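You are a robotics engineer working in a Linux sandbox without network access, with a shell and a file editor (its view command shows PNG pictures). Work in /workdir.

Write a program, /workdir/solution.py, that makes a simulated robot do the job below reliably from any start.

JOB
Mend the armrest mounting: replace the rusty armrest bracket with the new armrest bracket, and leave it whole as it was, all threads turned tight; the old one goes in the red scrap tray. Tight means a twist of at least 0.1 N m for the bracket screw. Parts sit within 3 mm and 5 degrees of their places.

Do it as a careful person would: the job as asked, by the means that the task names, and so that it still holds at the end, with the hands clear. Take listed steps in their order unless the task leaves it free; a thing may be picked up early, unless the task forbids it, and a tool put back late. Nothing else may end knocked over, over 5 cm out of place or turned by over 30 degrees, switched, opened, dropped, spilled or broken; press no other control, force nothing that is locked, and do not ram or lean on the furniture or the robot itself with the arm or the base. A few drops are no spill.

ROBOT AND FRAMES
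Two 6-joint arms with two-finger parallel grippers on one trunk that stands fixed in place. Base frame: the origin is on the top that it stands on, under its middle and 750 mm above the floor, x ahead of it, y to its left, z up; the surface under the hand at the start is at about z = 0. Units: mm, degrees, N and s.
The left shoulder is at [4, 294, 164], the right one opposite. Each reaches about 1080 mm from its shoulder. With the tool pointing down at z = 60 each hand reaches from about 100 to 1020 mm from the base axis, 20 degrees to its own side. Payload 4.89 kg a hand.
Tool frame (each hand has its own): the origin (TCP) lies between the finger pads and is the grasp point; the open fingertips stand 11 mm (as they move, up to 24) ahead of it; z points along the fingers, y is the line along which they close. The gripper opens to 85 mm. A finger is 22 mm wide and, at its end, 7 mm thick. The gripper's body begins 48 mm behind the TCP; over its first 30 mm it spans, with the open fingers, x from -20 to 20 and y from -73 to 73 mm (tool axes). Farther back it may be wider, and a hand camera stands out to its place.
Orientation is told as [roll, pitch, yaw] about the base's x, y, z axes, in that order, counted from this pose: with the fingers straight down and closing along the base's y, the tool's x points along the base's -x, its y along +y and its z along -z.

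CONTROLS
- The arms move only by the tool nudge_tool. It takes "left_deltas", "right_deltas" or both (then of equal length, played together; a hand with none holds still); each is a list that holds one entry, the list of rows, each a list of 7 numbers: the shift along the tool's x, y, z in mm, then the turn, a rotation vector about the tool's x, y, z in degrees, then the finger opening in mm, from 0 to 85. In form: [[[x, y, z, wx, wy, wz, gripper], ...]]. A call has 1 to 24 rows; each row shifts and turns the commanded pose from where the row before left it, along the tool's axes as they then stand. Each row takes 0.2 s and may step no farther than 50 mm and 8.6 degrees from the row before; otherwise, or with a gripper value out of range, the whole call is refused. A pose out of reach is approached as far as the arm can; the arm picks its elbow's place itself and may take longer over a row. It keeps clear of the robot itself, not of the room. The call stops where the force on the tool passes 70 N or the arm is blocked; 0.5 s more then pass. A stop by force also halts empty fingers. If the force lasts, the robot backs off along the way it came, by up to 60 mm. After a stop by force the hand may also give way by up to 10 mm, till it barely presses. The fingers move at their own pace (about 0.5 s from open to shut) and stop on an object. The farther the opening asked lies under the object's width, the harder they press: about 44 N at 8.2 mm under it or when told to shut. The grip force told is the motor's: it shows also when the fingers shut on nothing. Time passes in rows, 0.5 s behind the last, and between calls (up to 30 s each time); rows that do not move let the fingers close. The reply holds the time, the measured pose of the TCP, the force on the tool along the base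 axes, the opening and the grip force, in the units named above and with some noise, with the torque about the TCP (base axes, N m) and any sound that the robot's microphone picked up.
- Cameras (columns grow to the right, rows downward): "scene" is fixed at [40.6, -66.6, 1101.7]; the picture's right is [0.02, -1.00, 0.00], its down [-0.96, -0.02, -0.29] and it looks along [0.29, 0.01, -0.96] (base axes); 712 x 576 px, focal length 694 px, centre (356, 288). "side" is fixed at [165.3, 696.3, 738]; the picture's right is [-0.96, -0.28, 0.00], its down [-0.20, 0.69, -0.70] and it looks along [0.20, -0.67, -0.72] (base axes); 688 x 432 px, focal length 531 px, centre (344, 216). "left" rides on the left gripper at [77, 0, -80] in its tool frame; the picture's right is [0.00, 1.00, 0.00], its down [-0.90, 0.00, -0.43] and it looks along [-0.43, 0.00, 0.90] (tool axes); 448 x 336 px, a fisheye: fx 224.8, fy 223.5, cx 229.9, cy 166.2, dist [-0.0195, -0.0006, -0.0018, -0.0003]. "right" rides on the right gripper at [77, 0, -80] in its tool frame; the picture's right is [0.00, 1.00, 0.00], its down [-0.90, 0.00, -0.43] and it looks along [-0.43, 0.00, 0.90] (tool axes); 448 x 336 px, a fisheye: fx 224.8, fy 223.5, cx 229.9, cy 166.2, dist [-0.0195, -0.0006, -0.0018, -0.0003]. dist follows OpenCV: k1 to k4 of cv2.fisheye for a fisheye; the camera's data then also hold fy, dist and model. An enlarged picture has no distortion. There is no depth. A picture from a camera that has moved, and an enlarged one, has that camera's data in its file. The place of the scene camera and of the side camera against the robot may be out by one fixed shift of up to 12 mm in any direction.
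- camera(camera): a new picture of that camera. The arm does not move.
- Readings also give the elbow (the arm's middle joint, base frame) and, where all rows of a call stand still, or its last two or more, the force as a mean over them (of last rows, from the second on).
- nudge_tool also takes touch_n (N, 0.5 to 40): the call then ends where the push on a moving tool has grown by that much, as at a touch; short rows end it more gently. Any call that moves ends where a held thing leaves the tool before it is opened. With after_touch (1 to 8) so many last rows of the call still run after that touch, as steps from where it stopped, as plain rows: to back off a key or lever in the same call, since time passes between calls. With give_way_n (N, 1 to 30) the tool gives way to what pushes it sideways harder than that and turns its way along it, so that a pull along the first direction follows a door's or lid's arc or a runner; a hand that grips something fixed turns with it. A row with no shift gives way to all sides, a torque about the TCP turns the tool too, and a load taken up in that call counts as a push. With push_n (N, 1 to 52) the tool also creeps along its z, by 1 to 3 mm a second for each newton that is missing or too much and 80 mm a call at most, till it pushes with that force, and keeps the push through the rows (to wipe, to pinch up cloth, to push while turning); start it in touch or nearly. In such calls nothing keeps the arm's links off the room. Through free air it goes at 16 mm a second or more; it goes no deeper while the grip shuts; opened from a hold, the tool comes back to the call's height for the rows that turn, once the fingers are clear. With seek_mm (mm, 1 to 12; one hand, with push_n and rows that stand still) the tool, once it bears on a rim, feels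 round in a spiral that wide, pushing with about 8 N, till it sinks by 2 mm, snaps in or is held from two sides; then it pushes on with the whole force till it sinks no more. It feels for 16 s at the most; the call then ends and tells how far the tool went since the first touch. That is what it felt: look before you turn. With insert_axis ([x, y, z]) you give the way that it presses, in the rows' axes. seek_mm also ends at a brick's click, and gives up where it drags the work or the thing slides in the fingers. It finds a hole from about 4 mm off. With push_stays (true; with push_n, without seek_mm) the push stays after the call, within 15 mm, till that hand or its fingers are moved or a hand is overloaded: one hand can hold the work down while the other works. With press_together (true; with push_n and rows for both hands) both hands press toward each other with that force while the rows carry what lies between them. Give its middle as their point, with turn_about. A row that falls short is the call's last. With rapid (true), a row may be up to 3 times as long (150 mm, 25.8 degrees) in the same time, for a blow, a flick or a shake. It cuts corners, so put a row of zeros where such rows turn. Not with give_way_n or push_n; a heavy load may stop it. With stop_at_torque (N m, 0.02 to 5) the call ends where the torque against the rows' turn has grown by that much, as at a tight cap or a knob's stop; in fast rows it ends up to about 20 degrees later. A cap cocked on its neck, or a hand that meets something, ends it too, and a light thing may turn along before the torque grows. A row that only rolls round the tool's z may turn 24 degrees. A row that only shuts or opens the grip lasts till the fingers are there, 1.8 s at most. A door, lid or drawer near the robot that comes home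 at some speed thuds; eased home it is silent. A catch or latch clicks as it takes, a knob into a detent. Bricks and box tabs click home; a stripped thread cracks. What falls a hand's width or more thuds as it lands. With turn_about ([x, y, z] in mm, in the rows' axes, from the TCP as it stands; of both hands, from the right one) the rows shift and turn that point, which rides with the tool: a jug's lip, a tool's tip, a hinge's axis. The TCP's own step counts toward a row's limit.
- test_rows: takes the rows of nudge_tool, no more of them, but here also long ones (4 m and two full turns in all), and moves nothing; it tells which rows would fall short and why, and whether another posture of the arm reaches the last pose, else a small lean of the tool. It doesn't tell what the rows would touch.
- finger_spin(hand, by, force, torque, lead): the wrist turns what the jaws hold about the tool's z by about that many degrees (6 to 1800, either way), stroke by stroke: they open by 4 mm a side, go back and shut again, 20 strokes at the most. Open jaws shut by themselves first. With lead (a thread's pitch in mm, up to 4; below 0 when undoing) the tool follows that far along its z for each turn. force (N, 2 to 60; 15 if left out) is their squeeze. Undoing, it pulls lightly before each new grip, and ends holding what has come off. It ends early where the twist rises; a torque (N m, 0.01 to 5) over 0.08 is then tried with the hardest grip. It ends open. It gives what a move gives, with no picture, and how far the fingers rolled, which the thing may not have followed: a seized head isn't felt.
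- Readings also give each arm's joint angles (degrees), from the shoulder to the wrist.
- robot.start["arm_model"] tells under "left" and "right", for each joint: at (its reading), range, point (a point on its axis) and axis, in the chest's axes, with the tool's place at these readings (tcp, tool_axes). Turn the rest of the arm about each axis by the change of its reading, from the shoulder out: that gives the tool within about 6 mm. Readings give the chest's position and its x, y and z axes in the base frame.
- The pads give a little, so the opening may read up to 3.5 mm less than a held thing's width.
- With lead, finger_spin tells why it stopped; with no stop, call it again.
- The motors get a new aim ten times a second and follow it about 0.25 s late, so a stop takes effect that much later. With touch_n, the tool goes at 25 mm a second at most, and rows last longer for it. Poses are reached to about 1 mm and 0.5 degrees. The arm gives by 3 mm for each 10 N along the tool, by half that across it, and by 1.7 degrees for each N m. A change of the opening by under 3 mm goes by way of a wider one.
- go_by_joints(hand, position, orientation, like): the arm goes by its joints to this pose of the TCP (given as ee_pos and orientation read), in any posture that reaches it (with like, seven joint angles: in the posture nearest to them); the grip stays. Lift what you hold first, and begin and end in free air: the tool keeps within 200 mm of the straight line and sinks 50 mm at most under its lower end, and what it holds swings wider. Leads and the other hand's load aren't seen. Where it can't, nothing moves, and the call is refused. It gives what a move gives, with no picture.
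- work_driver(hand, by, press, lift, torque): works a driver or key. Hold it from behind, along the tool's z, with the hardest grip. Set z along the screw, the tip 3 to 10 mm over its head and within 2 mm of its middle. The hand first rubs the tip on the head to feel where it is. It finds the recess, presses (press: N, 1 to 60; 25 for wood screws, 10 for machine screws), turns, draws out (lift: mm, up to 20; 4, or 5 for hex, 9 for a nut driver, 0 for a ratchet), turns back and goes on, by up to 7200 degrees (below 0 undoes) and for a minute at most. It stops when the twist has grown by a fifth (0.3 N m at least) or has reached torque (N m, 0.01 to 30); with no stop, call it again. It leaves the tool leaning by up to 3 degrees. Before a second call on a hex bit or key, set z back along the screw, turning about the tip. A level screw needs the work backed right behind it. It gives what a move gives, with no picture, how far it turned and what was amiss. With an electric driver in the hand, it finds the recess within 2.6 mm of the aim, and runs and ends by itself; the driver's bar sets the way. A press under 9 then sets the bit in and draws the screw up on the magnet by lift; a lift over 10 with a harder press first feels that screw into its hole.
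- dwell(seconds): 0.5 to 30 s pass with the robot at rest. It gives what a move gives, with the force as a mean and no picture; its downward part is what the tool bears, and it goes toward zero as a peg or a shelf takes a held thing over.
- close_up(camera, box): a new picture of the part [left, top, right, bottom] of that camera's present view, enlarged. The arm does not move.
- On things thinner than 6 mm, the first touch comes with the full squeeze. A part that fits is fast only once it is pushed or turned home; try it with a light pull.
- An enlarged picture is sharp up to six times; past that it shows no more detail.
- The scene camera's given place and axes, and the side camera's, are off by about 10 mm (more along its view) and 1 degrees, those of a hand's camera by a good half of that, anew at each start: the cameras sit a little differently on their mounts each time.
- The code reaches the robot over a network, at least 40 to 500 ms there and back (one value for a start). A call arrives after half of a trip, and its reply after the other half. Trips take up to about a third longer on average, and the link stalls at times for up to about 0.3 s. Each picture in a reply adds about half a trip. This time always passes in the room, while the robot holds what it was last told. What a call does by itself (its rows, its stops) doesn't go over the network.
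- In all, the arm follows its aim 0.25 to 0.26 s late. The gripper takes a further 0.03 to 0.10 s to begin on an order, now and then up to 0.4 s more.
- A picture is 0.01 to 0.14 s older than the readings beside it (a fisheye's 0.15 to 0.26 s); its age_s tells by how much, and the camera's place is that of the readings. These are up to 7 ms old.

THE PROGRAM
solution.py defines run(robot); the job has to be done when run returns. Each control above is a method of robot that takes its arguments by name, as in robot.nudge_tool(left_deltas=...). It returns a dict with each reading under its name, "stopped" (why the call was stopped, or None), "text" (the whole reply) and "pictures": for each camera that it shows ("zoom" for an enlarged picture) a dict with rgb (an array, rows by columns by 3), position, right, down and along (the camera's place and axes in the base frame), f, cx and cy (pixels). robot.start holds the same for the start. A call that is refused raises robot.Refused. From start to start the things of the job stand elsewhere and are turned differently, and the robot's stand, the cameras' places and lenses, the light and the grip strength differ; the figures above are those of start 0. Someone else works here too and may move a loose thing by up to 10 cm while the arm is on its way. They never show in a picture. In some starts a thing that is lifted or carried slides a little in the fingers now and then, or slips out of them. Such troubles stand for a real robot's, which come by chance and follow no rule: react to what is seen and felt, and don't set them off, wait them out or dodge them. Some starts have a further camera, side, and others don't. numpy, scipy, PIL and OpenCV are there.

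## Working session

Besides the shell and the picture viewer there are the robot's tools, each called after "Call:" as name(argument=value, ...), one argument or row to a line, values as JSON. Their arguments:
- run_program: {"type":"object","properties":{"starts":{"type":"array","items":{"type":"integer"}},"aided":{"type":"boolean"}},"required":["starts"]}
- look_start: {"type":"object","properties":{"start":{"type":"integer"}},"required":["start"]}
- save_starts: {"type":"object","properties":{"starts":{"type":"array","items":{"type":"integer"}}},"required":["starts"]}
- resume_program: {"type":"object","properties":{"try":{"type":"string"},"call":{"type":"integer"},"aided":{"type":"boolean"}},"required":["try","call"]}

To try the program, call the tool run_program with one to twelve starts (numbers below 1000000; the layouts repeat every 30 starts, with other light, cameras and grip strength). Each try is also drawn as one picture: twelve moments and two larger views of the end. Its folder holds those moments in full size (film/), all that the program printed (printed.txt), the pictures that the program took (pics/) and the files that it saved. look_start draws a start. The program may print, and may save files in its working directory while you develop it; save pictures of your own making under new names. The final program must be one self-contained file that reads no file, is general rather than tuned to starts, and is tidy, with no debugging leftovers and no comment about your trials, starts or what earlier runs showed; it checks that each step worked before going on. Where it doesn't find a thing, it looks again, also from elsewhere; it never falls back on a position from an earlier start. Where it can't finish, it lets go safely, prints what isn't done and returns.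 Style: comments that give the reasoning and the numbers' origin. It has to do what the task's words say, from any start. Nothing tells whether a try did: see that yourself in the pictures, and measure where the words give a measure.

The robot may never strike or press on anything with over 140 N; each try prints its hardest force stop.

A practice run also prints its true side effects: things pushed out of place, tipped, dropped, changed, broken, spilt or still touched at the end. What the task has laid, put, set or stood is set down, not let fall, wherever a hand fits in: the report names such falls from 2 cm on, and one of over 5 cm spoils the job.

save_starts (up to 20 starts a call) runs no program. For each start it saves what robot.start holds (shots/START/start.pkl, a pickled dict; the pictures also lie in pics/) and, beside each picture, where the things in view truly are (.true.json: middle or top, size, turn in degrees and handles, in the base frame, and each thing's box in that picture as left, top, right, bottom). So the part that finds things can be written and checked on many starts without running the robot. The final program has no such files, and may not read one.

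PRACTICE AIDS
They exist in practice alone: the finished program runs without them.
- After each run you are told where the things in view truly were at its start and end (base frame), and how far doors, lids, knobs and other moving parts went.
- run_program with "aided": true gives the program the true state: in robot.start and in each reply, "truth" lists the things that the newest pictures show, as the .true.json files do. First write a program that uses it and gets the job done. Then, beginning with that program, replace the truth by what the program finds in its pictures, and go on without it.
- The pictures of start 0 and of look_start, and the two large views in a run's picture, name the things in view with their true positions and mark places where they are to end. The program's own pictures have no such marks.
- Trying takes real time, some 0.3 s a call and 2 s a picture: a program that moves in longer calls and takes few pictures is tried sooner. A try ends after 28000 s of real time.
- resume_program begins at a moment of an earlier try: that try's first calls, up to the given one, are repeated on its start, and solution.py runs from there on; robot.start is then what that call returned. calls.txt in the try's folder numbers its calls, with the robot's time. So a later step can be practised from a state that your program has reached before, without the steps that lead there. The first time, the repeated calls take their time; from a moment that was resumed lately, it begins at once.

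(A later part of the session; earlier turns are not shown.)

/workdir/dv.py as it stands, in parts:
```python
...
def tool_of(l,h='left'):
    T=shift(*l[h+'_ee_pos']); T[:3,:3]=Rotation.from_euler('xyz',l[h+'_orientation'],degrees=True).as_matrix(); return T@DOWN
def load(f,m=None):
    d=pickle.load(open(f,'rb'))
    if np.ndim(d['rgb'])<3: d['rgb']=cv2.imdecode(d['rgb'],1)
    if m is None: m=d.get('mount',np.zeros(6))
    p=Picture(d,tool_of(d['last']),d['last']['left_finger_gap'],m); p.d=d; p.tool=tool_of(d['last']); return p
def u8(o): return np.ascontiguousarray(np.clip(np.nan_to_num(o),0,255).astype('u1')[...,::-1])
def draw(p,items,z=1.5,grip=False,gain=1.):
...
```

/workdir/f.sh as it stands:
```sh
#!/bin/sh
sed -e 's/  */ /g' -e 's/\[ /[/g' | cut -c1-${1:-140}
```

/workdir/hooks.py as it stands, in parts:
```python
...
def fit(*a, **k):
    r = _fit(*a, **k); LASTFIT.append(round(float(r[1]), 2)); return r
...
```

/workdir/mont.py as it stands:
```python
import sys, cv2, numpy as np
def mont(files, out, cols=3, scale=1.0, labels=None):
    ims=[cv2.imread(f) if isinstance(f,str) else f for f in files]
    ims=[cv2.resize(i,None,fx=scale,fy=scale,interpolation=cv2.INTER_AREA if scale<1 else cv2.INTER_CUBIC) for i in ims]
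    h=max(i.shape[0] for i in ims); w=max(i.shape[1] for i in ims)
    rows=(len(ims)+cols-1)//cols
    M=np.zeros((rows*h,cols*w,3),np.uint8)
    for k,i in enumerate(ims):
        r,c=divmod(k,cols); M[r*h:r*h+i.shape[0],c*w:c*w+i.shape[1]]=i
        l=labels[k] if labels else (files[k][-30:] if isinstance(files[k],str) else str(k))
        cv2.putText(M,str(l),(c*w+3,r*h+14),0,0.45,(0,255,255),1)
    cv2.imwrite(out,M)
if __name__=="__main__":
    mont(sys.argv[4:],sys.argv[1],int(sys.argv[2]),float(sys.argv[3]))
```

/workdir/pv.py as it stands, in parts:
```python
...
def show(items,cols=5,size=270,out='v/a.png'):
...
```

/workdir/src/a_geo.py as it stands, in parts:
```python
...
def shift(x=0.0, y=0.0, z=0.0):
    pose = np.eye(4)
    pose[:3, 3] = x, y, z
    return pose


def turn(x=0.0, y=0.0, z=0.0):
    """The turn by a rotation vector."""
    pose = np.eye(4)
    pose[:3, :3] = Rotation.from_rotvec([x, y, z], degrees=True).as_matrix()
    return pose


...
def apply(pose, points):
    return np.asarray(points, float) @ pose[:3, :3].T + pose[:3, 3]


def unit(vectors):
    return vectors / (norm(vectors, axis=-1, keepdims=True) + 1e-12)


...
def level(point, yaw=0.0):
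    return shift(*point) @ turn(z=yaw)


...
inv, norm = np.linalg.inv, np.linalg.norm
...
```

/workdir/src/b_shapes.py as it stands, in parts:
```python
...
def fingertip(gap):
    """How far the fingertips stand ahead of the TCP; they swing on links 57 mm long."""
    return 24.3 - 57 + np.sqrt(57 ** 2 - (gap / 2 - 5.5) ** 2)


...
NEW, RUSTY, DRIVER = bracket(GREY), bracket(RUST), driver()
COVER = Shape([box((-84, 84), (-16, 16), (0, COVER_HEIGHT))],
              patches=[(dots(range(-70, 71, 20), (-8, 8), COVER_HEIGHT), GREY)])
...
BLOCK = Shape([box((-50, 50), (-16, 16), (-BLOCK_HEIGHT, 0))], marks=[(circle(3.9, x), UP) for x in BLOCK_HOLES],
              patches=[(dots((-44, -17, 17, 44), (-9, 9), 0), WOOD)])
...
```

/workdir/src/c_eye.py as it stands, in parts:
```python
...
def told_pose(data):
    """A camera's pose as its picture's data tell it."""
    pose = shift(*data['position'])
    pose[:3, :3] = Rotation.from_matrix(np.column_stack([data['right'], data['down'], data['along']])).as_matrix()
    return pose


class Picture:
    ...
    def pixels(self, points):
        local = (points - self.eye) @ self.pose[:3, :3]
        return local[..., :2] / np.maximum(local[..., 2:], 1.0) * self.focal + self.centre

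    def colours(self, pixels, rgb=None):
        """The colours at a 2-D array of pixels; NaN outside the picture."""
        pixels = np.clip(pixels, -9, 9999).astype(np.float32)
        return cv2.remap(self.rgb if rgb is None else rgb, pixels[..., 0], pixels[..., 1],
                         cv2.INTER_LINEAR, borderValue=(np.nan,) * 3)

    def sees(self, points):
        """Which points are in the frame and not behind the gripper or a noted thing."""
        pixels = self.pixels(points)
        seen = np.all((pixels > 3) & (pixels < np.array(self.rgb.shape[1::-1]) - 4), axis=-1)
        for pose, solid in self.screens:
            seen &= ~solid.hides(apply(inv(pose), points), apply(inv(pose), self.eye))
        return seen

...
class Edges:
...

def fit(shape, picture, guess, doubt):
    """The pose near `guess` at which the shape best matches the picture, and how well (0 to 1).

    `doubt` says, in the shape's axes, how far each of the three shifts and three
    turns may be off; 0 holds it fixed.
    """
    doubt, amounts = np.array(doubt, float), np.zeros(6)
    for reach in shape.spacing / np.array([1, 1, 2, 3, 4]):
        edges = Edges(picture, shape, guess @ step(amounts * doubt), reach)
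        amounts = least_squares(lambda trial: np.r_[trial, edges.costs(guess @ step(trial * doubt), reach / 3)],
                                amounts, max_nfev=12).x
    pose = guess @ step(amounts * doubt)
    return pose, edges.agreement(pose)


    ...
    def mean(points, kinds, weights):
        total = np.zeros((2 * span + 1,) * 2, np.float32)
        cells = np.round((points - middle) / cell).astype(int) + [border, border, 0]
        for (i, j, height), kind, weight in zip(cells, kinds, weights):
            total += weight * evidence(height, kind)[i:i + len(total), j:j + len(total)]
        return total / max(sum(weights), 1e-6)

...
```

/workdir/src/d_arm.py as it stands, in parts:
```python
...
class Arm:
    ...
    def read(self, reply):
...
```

View /workdir/v/a.png

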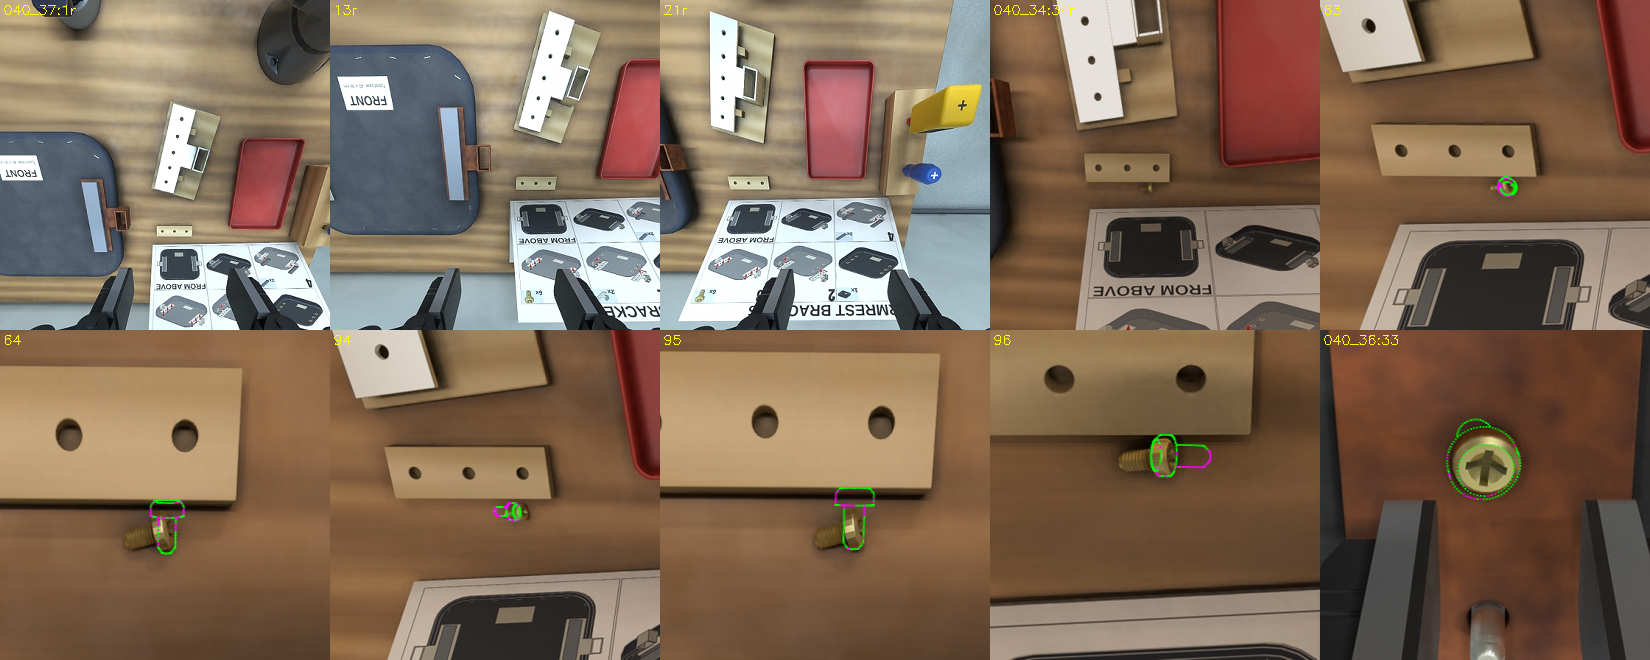

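```bash
cd /workdir; cat dv.py; python3 - <<'E'
from dv import *
import glob
for s in range(30,38):
    out=[]
    LOG=pickle.load(open(f'runs/040_start{s}/log.pkl','rb'))
    sx,sy={30:(465,90),31:(465,190),32:(465,190),33:(415,90),34:(465,190),35:(465,90),36:(465,140),37:(465,190)}[s]
    for n in ([1,13,21] if s==37 else range(1,9)):
        p=load(f'runs/040_start{s}/p{n:03d}.pkl')
        pts=apply(level([sx,sy,12],-90),BLOCK.patches[0][0])
        if p.sees(pts).sum()<4: continue
        c=np.nanmedian(p.colours(p.pixels(pts)[None])[0],axis=0); out.append('%d:%s %.2f %.2f'%(n,c.astype(int),(c[0]+4)/(c[1]+4),(c[2]+4)/(c[1]+4)))
    print(s,' | '.join(out[:4]))
E
grep -h DRIVER runs/040_start3[0-6]/dev.txt | ./f.sh | awk '{print $1,$8,$9,$10,$12,$13,$14,$15,$16}' | paste - - - | column -t | cut -c1-170; python3 -c "from pv import *; show(['040_36:22','25','27','29','31'],5,330)"
```

```text
"""offline helpers"""
import pickle,glob,numpy as np,cv2
from mont import mont
for f in sorted(glob.glob('/workdir/src/[a-f]_*.py')): exec(compile(open(f).read(),f,'exec'))
def tool_of(l,h='left'):
    T=shift(*l[h+'_ee_pos']); T[:3,:3]=Rotation.from_euler('xyz',l[h+'_orientation'],degrees=True).as_matrix(); return T@DOWN
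def load(f,m=None):
    d=pickle.load(open(f,'rb'))
    if np.ndim(d['rgb'])<3: d['rgb']=cv2.imdecode(d['rgb'],1)
    if m is None: m=d.get('mount',np.zeros(6))
    p=Picture(d,tool_of(d['last']),d['last']['left_finger_gap'],m); p.d=d; p.tool=tool_of(d['last']); return p
def u8(o): return np.ascontiguousarray(np.clip(np.nan_to_num(o),0,255).astype('u1')[...,::-1])
def draw(p,items,z=1.5,grip=False,gain=1.):
    im=cv2.resize(u8(np.asarray(p.d['rgb'],float)*gain),None,fx=z,fy=z,interpolation=cv2.INTER_CUBIC)
    for sh,T in items:
        e=Edges(p,sh,T,.7); px=p.pixels(apply(T,e.points)); ok=(np.abs(e.misses(T))<np.maximum(.4,e.scale))&(e.clear>.3)
        for q,o in zip(px,ok): cv2.circle(im,tuple(((q+.5)*z*16-8).astype(int).tolist()),int(8*z),(0,255,0) if o else (255,0,255),-1,cv2.LINE_AA,4)
    if grip:
        for T,s in p.screens[1:]:
            for a,b,_,_ in s.edges():
                u=p.pixels(apply(T,[a,b]))*z; cv2.line(im,tuple(u[0].astype(int).tolist()),tuple(u[1].astype(int).tolist()),(255,255,0),1)
    return im
def ortho(p,T,hx,hy,res):
    a,b=np.meshgrid(np.arange(-hx,hx+1e-6,res),np.arange(-hy,hy+1e-6,res)); return p.colours(p.pixels(apply(T,np.stack([a,-b,0*a],-1))))
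def tpose(t):
    n=t['name']; c=np.array(t['centre'],float); y=t['yaw']
    if 'armrest bracket' in n: return level(c,y+90)@shift(0,-25,-4)
    if n=='screw cover': return level(c,y+90)@shift(z=-8.5)
    if n=='screw block': return level(c,y)@shift(z=6)
    if 'tray' in n: return level([c[0],c[1],25],y+90)
    if n.startswith('electric'): return level(c,y)@shift(z=67)
np.set_printoptions(precision=2,suppress=True,linewidth=170)
30 1:[152 127  89] 1.19 0.71 | 2:[126  98  67] 1.27 0.70 | 3:[117 102  72] 1.14 0.72 | 4:[108  89  61] 1.20 0.70
31 1:[183 158 120] 1.15 0.76 | 2:[162 140 103] 1.15 0.75 | 3:[133 112  82] 1.17 0.74 | 4:[128 108  78] 1.18 0.73
32 1:[207 176 128] 1.17 0.74 | 2:[193 163 116] 1.17 0.72 | 3:[151 129  89] 1.17 0.70 | 4:[139 115  79] 1.20 0.70
33 1:[158 140 106] 1.13 0.76 | 2:[184 163 123] 1.12 0.76 | 3:[116 102  74] 1.13 0.74 | 4:[121 107  78] 1.13 0.74
34 1:[193 159 113] 1.21 0.72 | 2:[167 138  96] 1.21 0.71 | 3:[137 110  75] 1.23 0.69 | 4:[135 108  71] 1.24 0.67
35 1:[226 196 144] 1.15 0.74 | 2:[218 188 136] 1.16 0.73 | 3:[177 152 108] 1.16 0.72 | 4:[157 133  95] 1.17 0.72
36 1:[216 188 140] 1.15 0.75 | 2:[226 197 148] 1.14 0.76 | 3:[191 166 122] 1.14 0.74 | 4:[163 141 101] 1.15 0.73
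37 1:[224 221 186] 1.01 0.84 | 13:[164 162 132] 1.01 0.82 | 21:[206 204 170] 1.01 0.84bash: column: command not found
```

View /workdir/v/a.png

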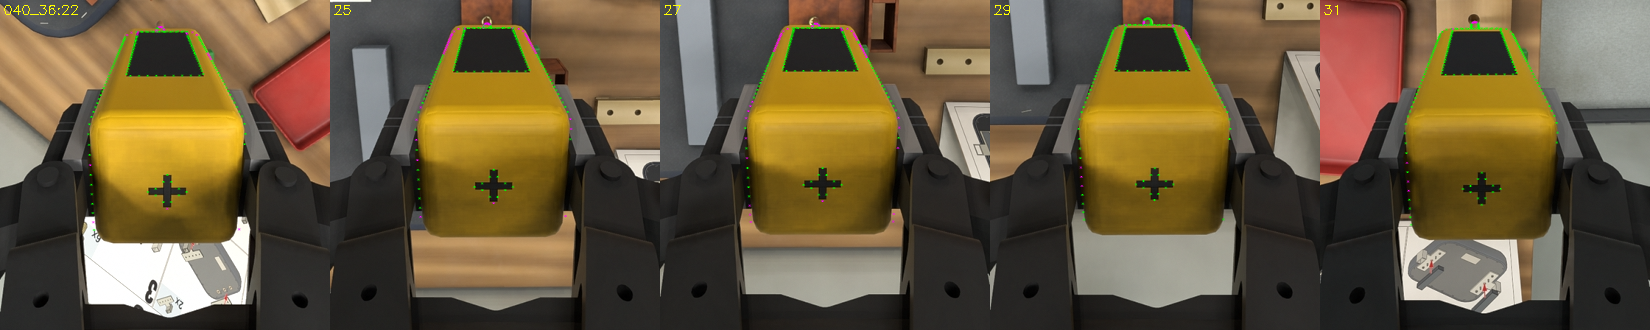

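```bash
cd /workdir; ls shots | wc -l; ls shots | tr '\n' ' '; ls shots/0; python3 - <<'E'
from dv import *
import glob,re
for s in range(30,37):
    print(s,[ (m[0],m[1],m[2]) for m in re.findall(r'p(\d+) DRIVER OK.*\[([\d.]+, [\d.]+)\] \[.*err \[(.*?)\]',re.sub(' +',' ',open(f'runs/040_start{s}/dev.txt').read())) if norm([float(x) for x in m[2].split()][:2])>2.2])
E
python3 - <<'E'
from dv import *
import glob
ims=[]
for s in (0,5,9):
    st=pickle.load(open(f'shots/{s}/start.pkl','rb')); ims.append(u8(st['pictures']['left']['rgb']))
mont(ims,'v/a.png',3,1,['0','5','9'])
E
```

```text
30
0 1 10 11 12 13 14 15 16 17 18 19 2 20 21 22 23 24 25 26 27 28 29 3 4 5 6 7 8 9 pics
start.pkl
30 [('020', '0.97, 0.97', '-0.8 2.7 0. '), ('024', '0.92, 0.92', '-0.5 2.8 0. '), ('076', '0.77, 0.77', '3.4 0.2 0. ')]
31 [('017', '0.87, 0.88', '0.2 2.5 0. '), ('021', '0.88, 0.88', '0.4 2.5 0. ')]
32 []
33 [('080', '0.9, 0.9', '2.4 0.2 0.2'), ('082', '0.9, 0.9', ' 2.3 -0.7 -0. ')]
34 []
35 [('025', '0.84, 0.84', '5. 3.2 2.1')]
36 [('021', '0.93, 0.93', '0.5 2.2 0. '), ('022', '0.91, 0.91', '2.9 4.8 2.1'), ('025', '0.85, 0.85', '5.5 1. 2.3'), ('027', '0.79, 0.84', '5.4 1.2 2.2')]
```

View /workdir/v/a.png

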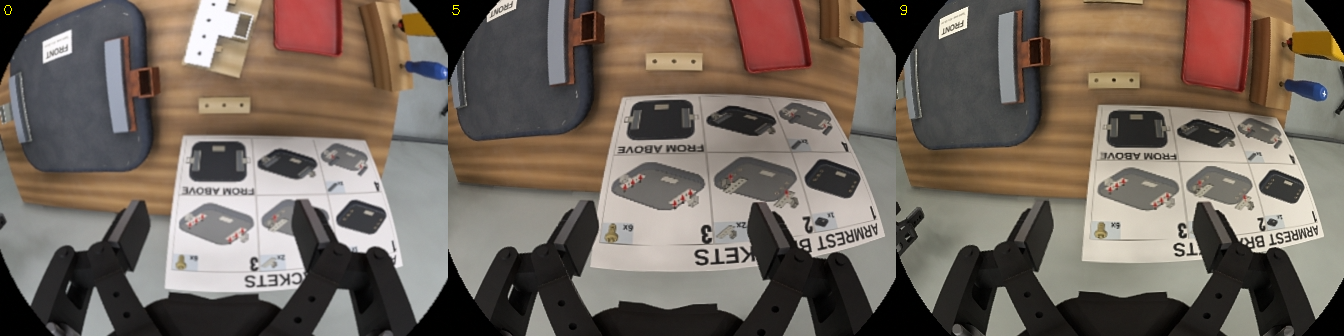

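Call:
save_starts(
  starts=[37,100,101,102,103,104,105,106,107,108,109,110,111,112,113,114,115,116,117,118],
)

```text
shots/37: start.pkl, pics/000_scene.true.json, pics/000_right.true.json, pics/000_left.true.json, pics/000_side.true.json
shots/100: start.pkl, pics/000_scene.true.json, pics/000_right.true.json, pics/000_left.true.json, pics/000_side.true.json
shots/101: start.pkl, pics/000_scene.true.json, pics/000_right.true.json, pics/000_left.true.json, pics/000_side.true.json
shots/102: start.pkl, pics/000_scene.true.json, pics/000_right.true.json, pics/000_left.true.json, pics/000_side.true.json
shots/103: start.pkl, pics/000_scene.true.json, pics/000_right.true.json, pics/000_left.true.json, pics/000_side.true.json
shots/104: start.pkl, pics/000_scene.true.json, pics/000_right.true.json, pics/000_left.true.json, pics/000_side.true.json
shots/105: start.pkl, pics/000_scene.true.json, pics/000_right.true.json, pics/000_left.true.json, pics/000_side.true.json
shots/106: start.pkl, pics/000_scene.true.json, pics/000_right.true.json, pics/000_left.true.json, pics/000_side.true.json
shots/107: start.pkl, pics/000_scene.true.json, pics/000_right.true.json, pics/000_left.true.json, pics/000_side.true.json
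shots/108: start.pkl, pics/000_scene.true.json, pics/000_right.true.json, pics/000_left.true.json, pics/000_side.true.json
shots/109: start.pkl, pics/000_scene.true.json, pics/000_right.true.json, pics/000_left.true.json, pics/000_side.true.json
shots/110: start.pkl, pics/000_scene.true.json, pics/000_right.true.json, pics/000_left.true.json, pics/000_side.true.json
shots/111: start.pkl, pics/000_scene.true.json, pics/000_right.true.json, pics/000_left.true.json, pics/000_side.true.json
shots/112: start.pkl, pics/000_scene.true.json, pics/000_right.true.json, pics/000_left.true.json, pics/000_side.true.json
shots/113: start.pkl, pics/000_scene.true.json, pics/000_right.true.json, pics/000_left.true.json, pics/000_side.true.json
shots/114: start.pkl, pics/000_scene.true.json, pics/000_right.true.json, pics/000_left.true.json, pics/000_side.true.json
shots/115: start.pkl, pics/000_scene.true.json, pics/000_right.true.json, pics/000_left.true.json, pics/000_side.true.json
shots/116: start.pkl, pics/000_scene.true.json, pics/000_right.true.json, pics/000_left.true.json, pics/000_side.true.json
shots/117: start.pkl, pics/000_scene.true.json, pics/000_right.true.json, pics/000_left.true.json, pics/000_side.true.json
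shots/118: start.pkl, pics/000_scene.true.json, pics/000_right.true.json, pics/000_left.true.json, pics/000_side.true.json
```

Call:
save_starts(
  starts=[119,120,121,122,123,124,125,126,127,128,129,130,131,132,133,134,135,136,137,138],
)

```text
shots/119: start.pkl, pics/000_scene.true.json, pics/000_right.true.json, pics/000_left.true.json, pics/000_side.true.json
shots/120: start.pkl, pics/000_scene.true.json, pics/000_right.true.json, pics/000_left.true.json, pics/000_side.true.json
shots/121: start.pkl, pics/000_scene.true.json, pics/000_right.true.json, pics/000_left.true.json, pics/000_side.true.json
shots/122: start.pkl, pics/000_scene.true.json, pics/000_right.true.json, pics/000_left.true.json, pics/000_side.true.json
shots/123: start.pkl, pics/000_scene.true.json, pics/000_right.true.json, pics/000_left.true.json, pics/000_side.true.json
shots/124: start.pkl, pics/000_scene.true.json, pics/000_right.true.json, pics/000_left.true.json, pics/000_side.true.json
shots/125: start.pkl, pics/000_scene.true.json, pics/000_right.true.json, pics/000_left.true.json, pics/000_side.true.json
shots/126: start.pkl, pics/000_scene.true.json, pics/000_right.true.json, pics/000_left.true.json, pics/000_side.true.json
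shots/127: start.pkl, pics/000_scene.true.json, pics/000_right.true.json, pics/000_left.true.json, pics/000_side.true.json
shots/128: start.pkl, pics/000_scene.true.json, pics/000_right.true.json, pics/000_left.true.json, pics/000_side.true.json
shots/129: start.pkl, pics/000_scene.true.json, pics/000_right.true.json, pics/000_left.true.json, pics/000_side.true.json
shots/130: start.pkl, pics/000_scene.true.json, pics/000_right.true.json, pics/000_left.true.json, pics/000_side.true.json
shots/131: start.pkl, pics/000_scene.true.json, pics/000_right.true.json, pics/000_left.true.json, pics/000_side.true.json
shots/132: start.pkl, pics/000_scene.true.json, pics/000_right.true.json, pics/000_left.true.json, pics/000_side.true.json
shots/133: start.pkl, pics/000_scene.true.json, pics/000_right.true.json, pics/000_left.true.json, pics/000_side.true.json
shots/134: start.pkl, pics/000_scene.true.json, pics/000_right.true.json, pics/000_left.true.json, pics/000_side.true.json
shots/135: start.pkl, pics/000_scene.true.json, pics/000_right.true.json, pics/000_left.true.json, pics/000_side.true.json
shots/136: start.pkl, pics/000_scene.true.json, pics/000_right.true.json, pics/000_left.true.json, pics/000_side.true.json
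shots/137: start.pkl, pics/000_scene.true.json, pics/000_right.true.json, pics/000_left.true.json, pics/000_side.true.json
shots/138: start.pkl, pics/000_scene.true.json, pics/000_right.true.json, pics/000_left.true.json, pics/000_side.true.json
```

```bash
cd /workdir; cat > t16.py <<'E'
from dv import *
import json,os
R=[]
for d in sorted(glob.glob('shots/[0-9]*'),key=lambda s:int(s[6:])):
    s=int(d[6:]); st=pickle.load(open(d+'/start.pkl','rb')); L=st['pictures']['left']; rgb=L['rgb'].astype(float)
    cam=told_pose(L); tool=tool_of(st)
    def px(P):
        l=apply(inv(cam),P); a=np.arctan2(norm(l[:,:2],axis=1),l[:,2])[:,None]
        return (unit(l[:,:2])*L['f']*a*(1+L['dist'][0]*a**2)+[L['cx'],L['cy']]).astype(int)
    # fingers: lower part, dark
    low=rgb[225:320,60:390].reshape(-1,3); g=low.sum(1); dark=low[(g<np.percentile(g,45))&(g>np.percentile(g,10))].mean(0)
    body=rgb[308:330,180:280].reshape(-1,3).mean(0)
    T=[t for t in st.get('truth',[]) ] if 'truth' in st else None
    tj=glob.glob(f'shots/pics/*{s}*') 
    x,y={}.get(s,(None,None))
    f=d+'/pics/000_left.true.json'
    R.append((s,dark,body,os.path.exists(f)))
print([r[3] for r in R][:3], os.listdir('shots/37'), os.listdir('shots/pics')[:5])
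E
python3 t16.py; ls shots/37/pics; head -c 600 shots/37/pics/000_left.true.json
```

```text
000_left.json
000_left.png
000_left.true.json
000_right.json
000_right.png
000_right.true.json
000_scene.json
000_scene.png
000_scene.true.json
000_side.json
000_side.png
000_side.true.json
{"time_s": 0.0, "things": [{"name": "armrest bracket", "centre": [271.0, 208.0, 37.0], "size": [98.0, 176.0, 42.0], "yaw": -105.0, "tilt": 0, "foot_top_z": [16.0, 58.0], "box": [174, -71, 250, 9]}, {"name": "armrest bracket", "centre": [405.0, -330.0, 79.0], "size": [98.0, 176.0, 42.0], "yaw": 90.0, "tilt": 0, "foot_top_z": [58.0, 100.0], "box": [-14, 25, 39, 121]}, {"name": "screw cover", "centre": [405.0, 5.0, 84.0], "size": [32.0, 168.0, 17.0], "yaw": -90.0, "tilt": 0, "foot_top_z": [75.0, 92.0], "box": [59, -11, 129, 97]}, {"name": "screw cover", "centre": [405.0, -305.0, 84.0], "size": [3Traceback (most recent call last):
  File "/workdir/t16.py", line 18, in <module>
    print([r[3] for r in R][:3], os.listdir('shots/37'), os.listdir('shots/pics')[:5])
                                                         ~~~~~~~~~~^^^^^^^^^^^^^^
FileNotFoundError: [Errno 2] No such file or directory: 'shots/pics'
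```

```bash
cd /workdir; cat > t16.py <<'E'
from dv import *
import json,os
R=[]
for d in sorted(glob.glob('shots/[0-9]*'),key=lambda s:int(s[6:])):
    s=int(d[6:]); st=pickle.load(open(d+'/start.pkl','rb')); L=st['pictures']['left']; rgb=L['rgb'].astype(float)
    cam=told_pose(L); tool=tool_of(st)
    def px(P):
        l=apply(inv(cam),np.atleast_2d(P)); a=np.arctan2(norm(l[:,:2],axis=1),l[:,2])[:,None]
        return (unit(l[:,:2])*L['f']*a*(1+L['dist'][0]*a**2)+[L['cx'],L['cy']]).astype(int)
    low=rgb[225:320,60:390].reshape(-1,3); g=low.sum(1); dark=low[(g<np.percentile(g,45))&(g>np.percentile(g,10))].mean(0)
    body=rgb[312:332,180:280].reshape(-1,3).mean(0)
    f=glob.glob(d+'/pics/000_left.true.json')+glob.glob(f'/workdir/shots/{s}/**/*left.true.json',recursive=True)
    row=dict(s=s,dark=dark,body=body)
    if f:
      for t in json.load(open(f[0]))['things']:
        if t['name']=='screw block':
            u,v=px(np.array(t['centre'])+[0,17,6])[0]
            if 3<v<330: row['block']=np.median(rgb[v-2:v+3,u-2:u+3].reshape(-1,3),0)
    R.append(row)
def rat(c): return np.log(c[[0,2]]/c[1])
B=[r for r in R if 'block' in r]; print(len(R),len(B))
b=np.array([rat(r['block']+4) for r in B]); print('block',np.exp(b.min(0)),np.exp(np.median(b,0)),np.exp(b.max(0)),b.std(0))
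for k in ('dark','body'):
    a=np.array([rat(r[k]) for r in B]); print(k,np.median([r[k] for r in B],0),'ratio',np.exp(a.min(0)),np.exp(np.median(a,0)),np.exp(a.max(0)),'resid',(b-a).std(0),(b-a).min(0)-np.median(b-a,0),(b-a).max(0)-np.median(b-a,0),[np.polyfit(a[:,i],b[:,i],1)[0] for i in (0,1)])
print([(r['s'],np.exp(rat(r['dark'])).round(2).tolist(),r['dark'][1].round()) for r in R if np.abs(rat(r['dark'])-np.median([rat(q['dark']) for q in R],0)).max()>0.08])
E
python3 t16.py
```

```text
70 65
block [1.   0.71] [1.14 0.77] [1.32 0.99] [0.04 0.05]
dark [50.57 47.9  45.08] ratio [0.88 0.84] [1.04 0.95] [1.34 1.09] resid [0.03 0.04] [-0.1  -0.07] [0.04 0.22] [np.float64(0.6037619230871993), np.float64(0.8311806075343053)]
body [52.58 49.7  46.59] ratio [0.88 0.83] [1.05 0.93] [1.4  1.06] resid [0.05 0.03] [-0.14 -0.07] [0.06 0.18] [np.float64(0.3869063658858772), np.float64(0.8707213477898436)]
[(37, [0.88, 1.06], np.float64(67.0)), (104, [1.13, 0.86], np.float64(34.0)), (115, [0.95, 0.98], np.float64(52.0)), (121, [1.13, 0.86], np.float64(21.0)), (125, [1.34, 0.84], np.float64(27.0)), (136, [1.02, 1.09], np.float64(35.0))]
```

```bash
cd /workdir; cat >> t16.py <<'E'
a=np.array([rat(r['dark']+4) for r in B]); a0=np.median(a,0); print('nominal',np.exp(a0))
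for e in (0.6,0.8,1): 
    d=b-e*(a-a0); print(e,np.exp(np.percentile(d,[0,3,50,97,100],axis=0)).T)
d=b-0.8*(a-a0); print([(r['s'],r['block']) for r,q in zip(B,d) if np.abs(q-np.median(d,0)).max()>0.06])
print('bright',np.percentile([r['dark'][1] for r in R],[0,5,50,95,100]))
S=[125,136,37,121]; ims=[]
for s in S:
    st=pickle.load(open(f'shots/{s}/start.pkl','rb')); ims.append(u8(st['pictures']['left']['rgb']))
mont(ims,'v/a.png',4,1,[str(s) for s in S])
E
python3 t16.py | tail -10
```

```text
[(37, [0.88, 1.06], np.float64(67.0)), (104, [1.13, 0.86], np.float64(34.0)), (115, [0.95, 0.98], np.float64(52.0)), (121, [1.13, 0.86], np.float64(21.0)), (125, [1.34, 0.84], np.float64(27.0)), (136, [1.02, 1.09], np.float64(35.0))]
nominal [1.04 0.95]
0.6 [[1.01 1.1  1.13 1.17 1.17]
 [0.73 0.73 0.78 0.81 0.98]]
0.8 [[1.02 1.1  1.14 1.17 1.18]
 [0.73 0.74 0.78 0.8  0.97]]
1 [[1.02 1.08 1.14 1.17 1.18]
 [0.73 0.74 0.78 0.8  0.97]]
[(109, array([255., 255., 252.])), (130, array([155., 134.,  98.]))]
bright [ 20.88  27.37  48.54  75.64 116.23]
```

View /workdir/v/a.png

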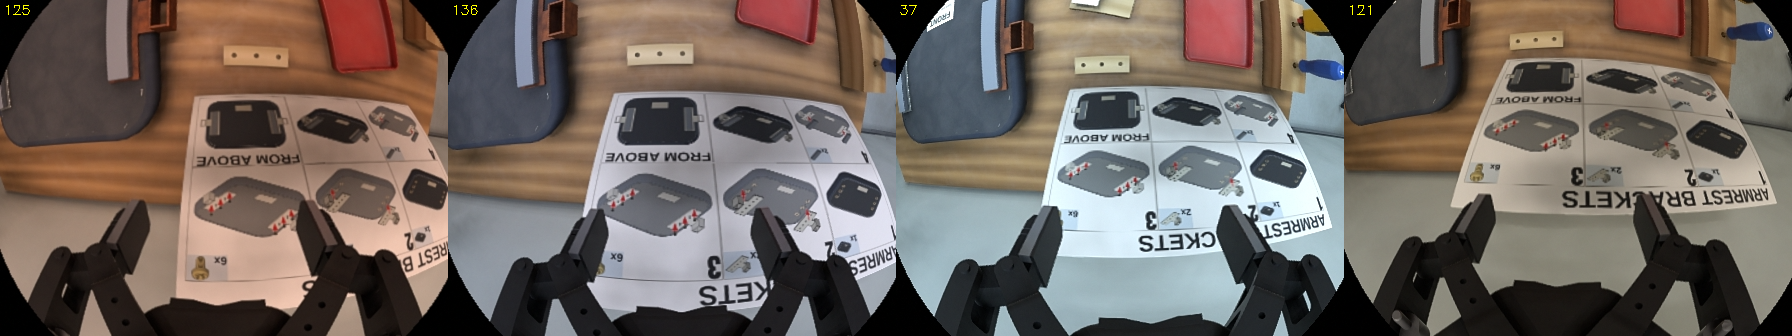

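```bash
cd /workdir; python3 - <<'E'
from dv import *
R=[]
for d in glob.glob('shots/[0-9]*'):
    st=pickle.load(open(d+'/start.pkl','rb')); im=st['pictures']['left']['rgb']; R.append((float((im[:200,80:370].min(2)>245).mean()),float(np.median(im[:200,80:370])),d[6:],im))
R.sort(key=lambda r:-r[1]); print([(r[2],round(r[0],2),r[1]) for r in R[:8]],[(r[2],r[1]) for r in R[-4:]])
S=R[:3]+R[-1:]
mont([u8(r[3]) for r in S],'v/a.png',4,1,[r[2] for r in S])
E
```

```text
[('109', 0.21, 190.0), ('112', 0.02, 159.0), ('115', 0.0, 154.0), ('15', 0.0, 148.0), ('117', 0.0, 142.0), ('7', 0.0, 141.0), ('4', 0.0, 140.0), ('128', 0.0, 137.0)] [('130', 89.0), ('122', 88.0), ('102', 84.0), ('125', 82.0)]
```

View /workdir/v/a.png

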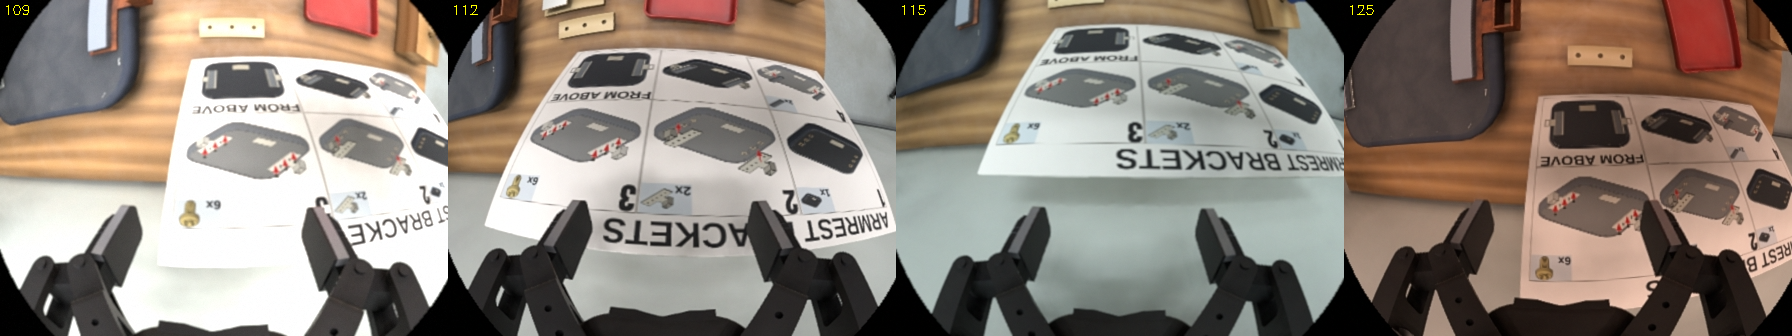

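```bash
cd /workdir; cat > t17.py <<'E'
from dv import *
import sys
def tip_truth(p):
    for t in p.d['truth'] or []:
        if t['name']=='electric cross screwdriver shaft' and t.get('pivot'): return np.array(t['pivot'],float)
def cases():
    for run in sorted(glob.glob('runs/0[34]*_start*')):
        if not glob.glob(run+'/log.pkl'): continue
        for l in pickle.load(open(run+'/log.pkl','rb')):
            if l['shape']=='DRIVER' and len(l['guesses'])>20 and 'doubt' in l:
                p=load(f"{run}/p{l['n']:03d}.pkl"); t=tip_truth(p)
                if t is not None: yield run[5:],l,p,t
if __name__=='__main__':
    for run,l,p,t in cases():
        if run=='040_start36' and l['n'] in (22,25,27,29):
            g=l['guesses'][0]; print(l['n'],'first guess err',apply(g,[0,0,-220])-t,'result',apply(l['pose'],[0,0,-220])-t)
            for sw in (-3,-1.5,0,1.5,3):
              for dz in (-2,0,2):
                T,s=fit(DRIVER,p,l['pose']@shift(0,0,-19+dz)@turn(y=sw)@shift(z=19),[3]*6); print('  %.2f'%s,(apply(T,[0,0,-220])-t).round(1),end='')
              print()
            if l['n']==25:
                T,s=fit(DRIVER,p,l['pose']@shift(0,0,-21)@turn(y=1.5)@shift(z=19),[3]*6)
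                mont([draw(p,[(DRIVER,l['pose'])],800/max(p.rgb.shape)),draw(p,[(DRIVER,T)],800/max(p.rgb.shape))],'v/a.png',2,1,['bad','other'])
E
python3 t17.py
```

```text
22 first guess err [-2.31  2.95  0.  ] result [2.86 4.82 2.11]
  0.91 [2.9 4.9 2.2]  0.89 [2.9 4.8 2.1]  0.91 [2.8 4.9 2.1]
  0.90 [2.9 4.8 2.1]  0.91 [2.9 4.9 2.1]  0.91 [2.9 4.9 2.2]
  0.92 [2.8 4.9 2.1]  0.89 [2.9 4.8 2.1]  0.91 [2.8 4.9 2.2]
  0.90 [2.8 4.9 2.1]  0.90 [2.8 4.9 2.1]  0.90 [2.9 4.9 2.2]
  0.91 [2.8 4.8 2.1]  0.90 [2.8 4.9 2.1]  0.90 [2.8 4.9 2.2]
25 first guess err [5.76 0.56 1.72] result [5.49 1.01 2.25]
  0.84 [5.5 1.3 2.3]  0.84 [5.6 0.9 2.2]  0.82 [5.5 1.3 2.4]
  0.84 [5.5 1.2 2.3]  0.84 [5.5 1.1 2.3]  0.83 [5.6 1.3 2.3]
  0.83 [5.5 1.2 2.3]  0.84 [5.6 1.3 2.4]  0.82 [5.5 1.4 2.4]
  0.97 [1.1 0.8 0.7]  0.97 [1.1 0.8 0.7]  0.97 [1.1 0.8 0.7]
  0.97 [1.  0.8 0.7]  0.97 [1.1 0.8 0.7]  0.97 [1.1 0.8 0.7]
27 first guess err [5.07 1.82 2.36] result [5.38 1.19 2.22]
  0.81 [5.3 0.9 2. ]  0.82 [5.3 0.8 2.1]  0.82 [5.3 0.9 2.1]
  0.81 [5.3 1.  2. ]  0.81 [5.3 0.7 2. ]  0.81 [5.3 0.9 2.1]
  0.85 [5.3 1.2 2. ]  0.81 [5.3 0.7 2. ]  0.82 [5.3 0.7 2.1]
  0.98 [0.8 1.  0.5]  0.98 [0.8 0.9 0.5]  0.97 [0.8 0.9 0.5]
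  0.97 [0.8 0.9 0.5]  0.97 [0.8 1.  0.5]  0.97 [0.8 1.  0.5]
29 first guess err [ 6.09 -0.01  2.41] result [1.53 0.04 0.84]
  0.83 [6.  1.  2.4]  0.81 [5.9 1.2 2.3]  0.82 [5.9 1.  2.4]
  0.83 [5.9 0.9 2.3]  0.82 [6.  1.1 2.3]  0.83 [5.9 1.1 2.3]
  0.94 [1.5 0.  0.8]  0.94 [1.5 0.  0.9]  0.93 [1.5 0.  0.9]
  0.93 [1.5 0.  0.8]  0.93 [1.5 0.  0.9]  0.94 [1.5 0.  0.9]
  0.61 [-8.9 -1.1 -2.2]  0.63 [-8.3 -1.1 -2.1]  0.63 [-8.3 -1.1 -2.1]
```

View /workdir/v/a.png

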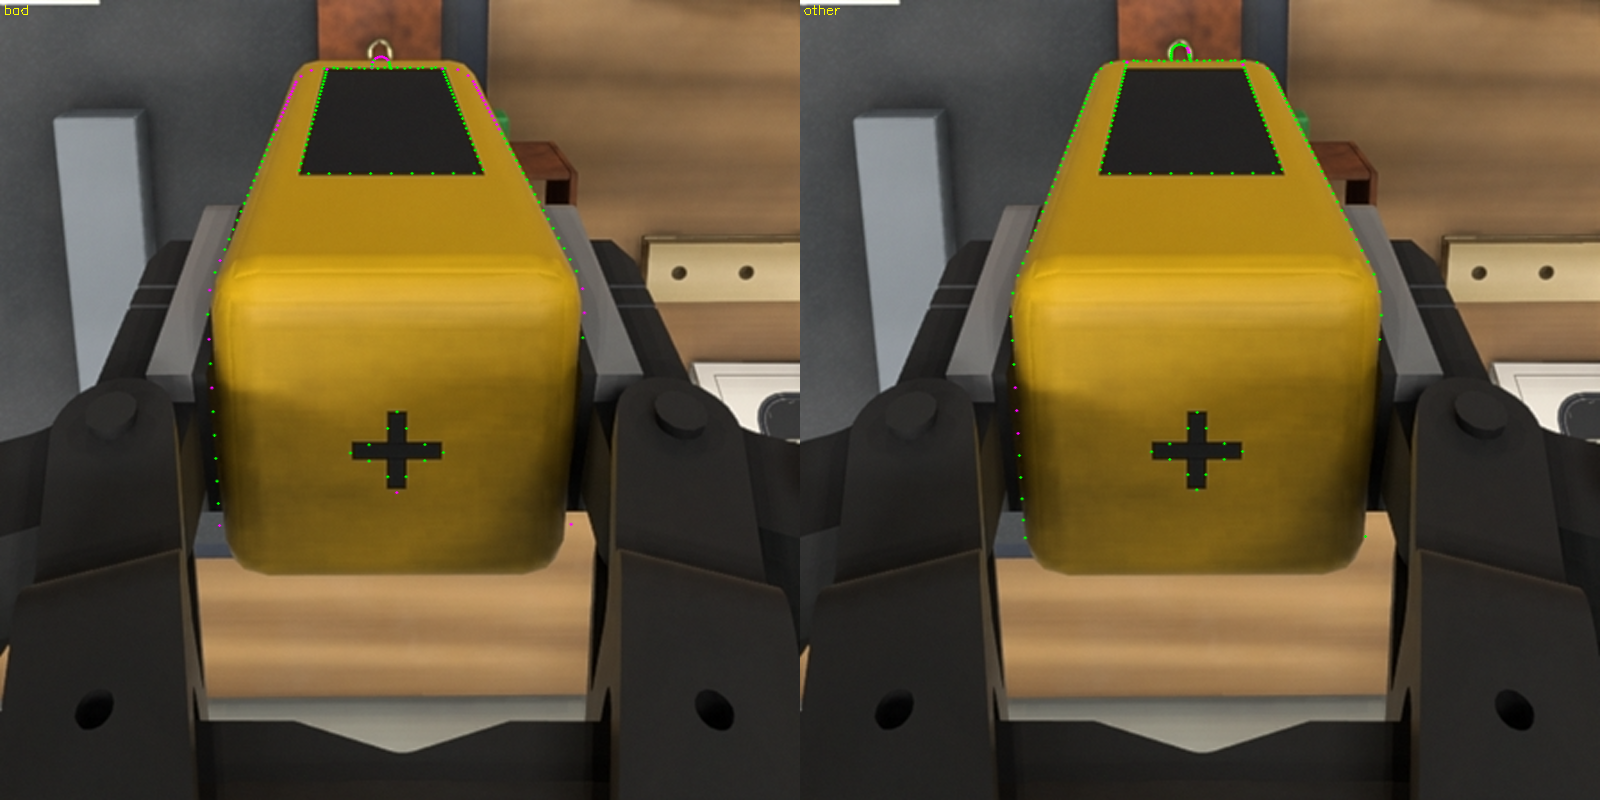

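```bash
cd /workdir; nproc; python3 - <<'E'
def sub(f,a,b):
    s=open(f).read(); assert s.count(a)==1,(f,a); open(f,'w').write(s.replace(a,b))
sub('src/c_eye.py','def fit(shape, picture, guess, doubt):','def fit(shape, picture, guess, doubt, stages=(1, 1, 2, 3, 4)):')
sub('src/c_eye.py','''turns may be off; 0 holds it fixed.
''','''turns may be off; 0 holds it fixed. In each of the `stages` the edges look less far.
''')
sub('src/c_eye.py','shape.spacing / np.array([1, 1, 2, 3, 4])','shape.spacing / np.array(stages)')
E
cat > t18.py <<'E'
from dv import *
from multiprocessing import Pool
OFF=dict(DRIVER=(0,0,-220),COVER=(0,0,8.5),NEW=(0,25,4),RUSTY=(0,25,4))
NM=dict(COVER='screw cover',NEW='armrest bracket',RUSTY='rusty armrest bracket')
def truth(p,n,near):
    c=[np.array(t['pivot'] if n=='DRIVER' else t['centre'],float) for t in p.d['truth'] or [] if (t['name']=='electric cross screwdriver shaft' and t.get('pivot') if n=='DRIVER' else t['name']==NM[n])]
    c=[q for q in c if norm(q-near)<30]
    return c[0] if c else None
def one(a):
    run,l=a; p=load(f"{run}/p{l['n']:03d}.pkl"); n=l['shape']; sh=globals()[n]; t=truth(p,n,apply(l['pose'],OFF[n]))
    if t is None: return
    pads=p.tool@shift(z=fingertip(p.d['last']['left_finger_gap'])-4)
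    F=[fit(sh,p,pads@turn(y=a)@inv(pads)@l['pose'],[3]*6,(2,3,4,4)) for a in (0,-1.5,1.5,-3,3)]
    T,s=max(F,key=lambda f:f[1]); 
    return run[5:],l['n'],n,apply(l['pose'],OFF[n])-t,apply(T,OFF[n])-t,F[0][1],s
C=[(run,l) for run in sorted(glob.glob('runs/0[34]*_start*')) if glob.glob(run+'/log.pkl') and run>'runs/030' for l in pickle.load(open(run+'/log.pkl','rb')) if l['shape'] in OFF and len(l['guesses'])==65 and l['pose'] is not None]
R=[r for r in Pool(4).map(one,C) if r]
for n in OFF:
    Q=[r for r in R if r[2]==n]; a=np.array([r[3] for r in Q]); b=np.array([r[4] for r in Q])
    print(n,len(Q),'before',a.mean(0),a.std(0),'after',b.mean(0),b.std(0),'share',np.percentile([r[6] for r in Q],[0,10,50]))
    for r in Q:
        if max(norm(r[3]),norm(r[4]))>2.6: print('   ',r[0],r[1],r[3].round(1),r[4].round(1),'%.2f %.2f'%r[5:])
E
time OMP_NUM_THREADS=1 python3 t18.py; python3 - <<'E'
from dv import *
ims=[];lab=[]
for run,n in (('040_start34',95),('040_start34',96),('040_start34',63),('040_start34',34)):
    p=load(f'runs/{run}/p{n:03d}.pkl'); g=cv2.GaussianBlur(p.rgb,(0,0),1.0)+4; z=400/max(g.shape)
    R=lambda a:cv2.resize(a,None,fx=z,fy=z,interpolation=cv2.INTER_AREA)
    ims+=[R(u8(p.rgb*1.4)),R(u8(np.dstack([(g[...,0]/g[...,1]-1)*400]*3))),R(u8(np.dstack([(0.9-g[...,2]/g[...,1])*450]*3)))]; lab+=[str(n),'r/g','b/g']
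mont([ims[i] for i in (0,3,6,9,1,4,7,10,2,5,8,11)],'v/a.png',4,1,[lab[i] for i in (0,3,6,9,1,4,7,10,2,5,8,11)])
E
```

```text
2
DRIVER 83 before [0.9  0.17 0.75] [1.38 0.96 0.58] after [0.61 0.09 0.63] [0.84 0.75 0.4 ] share [0.88 0.91 0.96]
    034_start27 33 [ 4.9 -0.1  2.3] [1.2 0.3 0.9] 0.86 0.96
    034_start27 90 [ 5.  -0.3  2.7] [ 1.2 -0.2  0.7] 0.87 0.95
    040_start35 25 [5.  3.2 2.1] [1.3 0.2 0.4] 0.82 0.97
    040_start36 22 [2.9 4.8 2.1] [-0.1  1.6  0.5] 0.90 0.95
    040_start36 25 [5.5 1.  2.3] [1.1 0.8 0.7] 0.83 0.97
    040_start36 27 [5.4 1.2 2.2] [0.8 0.9 0.5] 0.81 0.97
COVER 23 before [ 0.2   0.13 -0.72] [0.46 0.85 1.51] after [ 0.2   0.13 -0.71] [0.46 0.86 1.52] share [0.88 0.89 0.93]
    034_start27 95 [-0.9  1.2  5.4] [-0.9  1.2  5.5] 0.90 0.90
NEW 7 before [ 0.27 -0.11  0.15] [0.75 0.89 0.28] after [ 0.28 -0.1   0.15] [0.74 0.89 0.29] share [0.65 0.68 0.88]
RUSTY 7 before [ 0.23  0.28 -0.64] [0.57 1.05 1.91] after [ 0.22  0.28 -0.65] [0.58 1.04 1.9 ] share [0.61 0.73 0.91]
    034_start27 51 [-0.   2.3 -5.3] [-0.1  2.3 -5.3] 0.60 0.61
real	0m9.467s
user	0m17.948s
sys	0m0.263s
```

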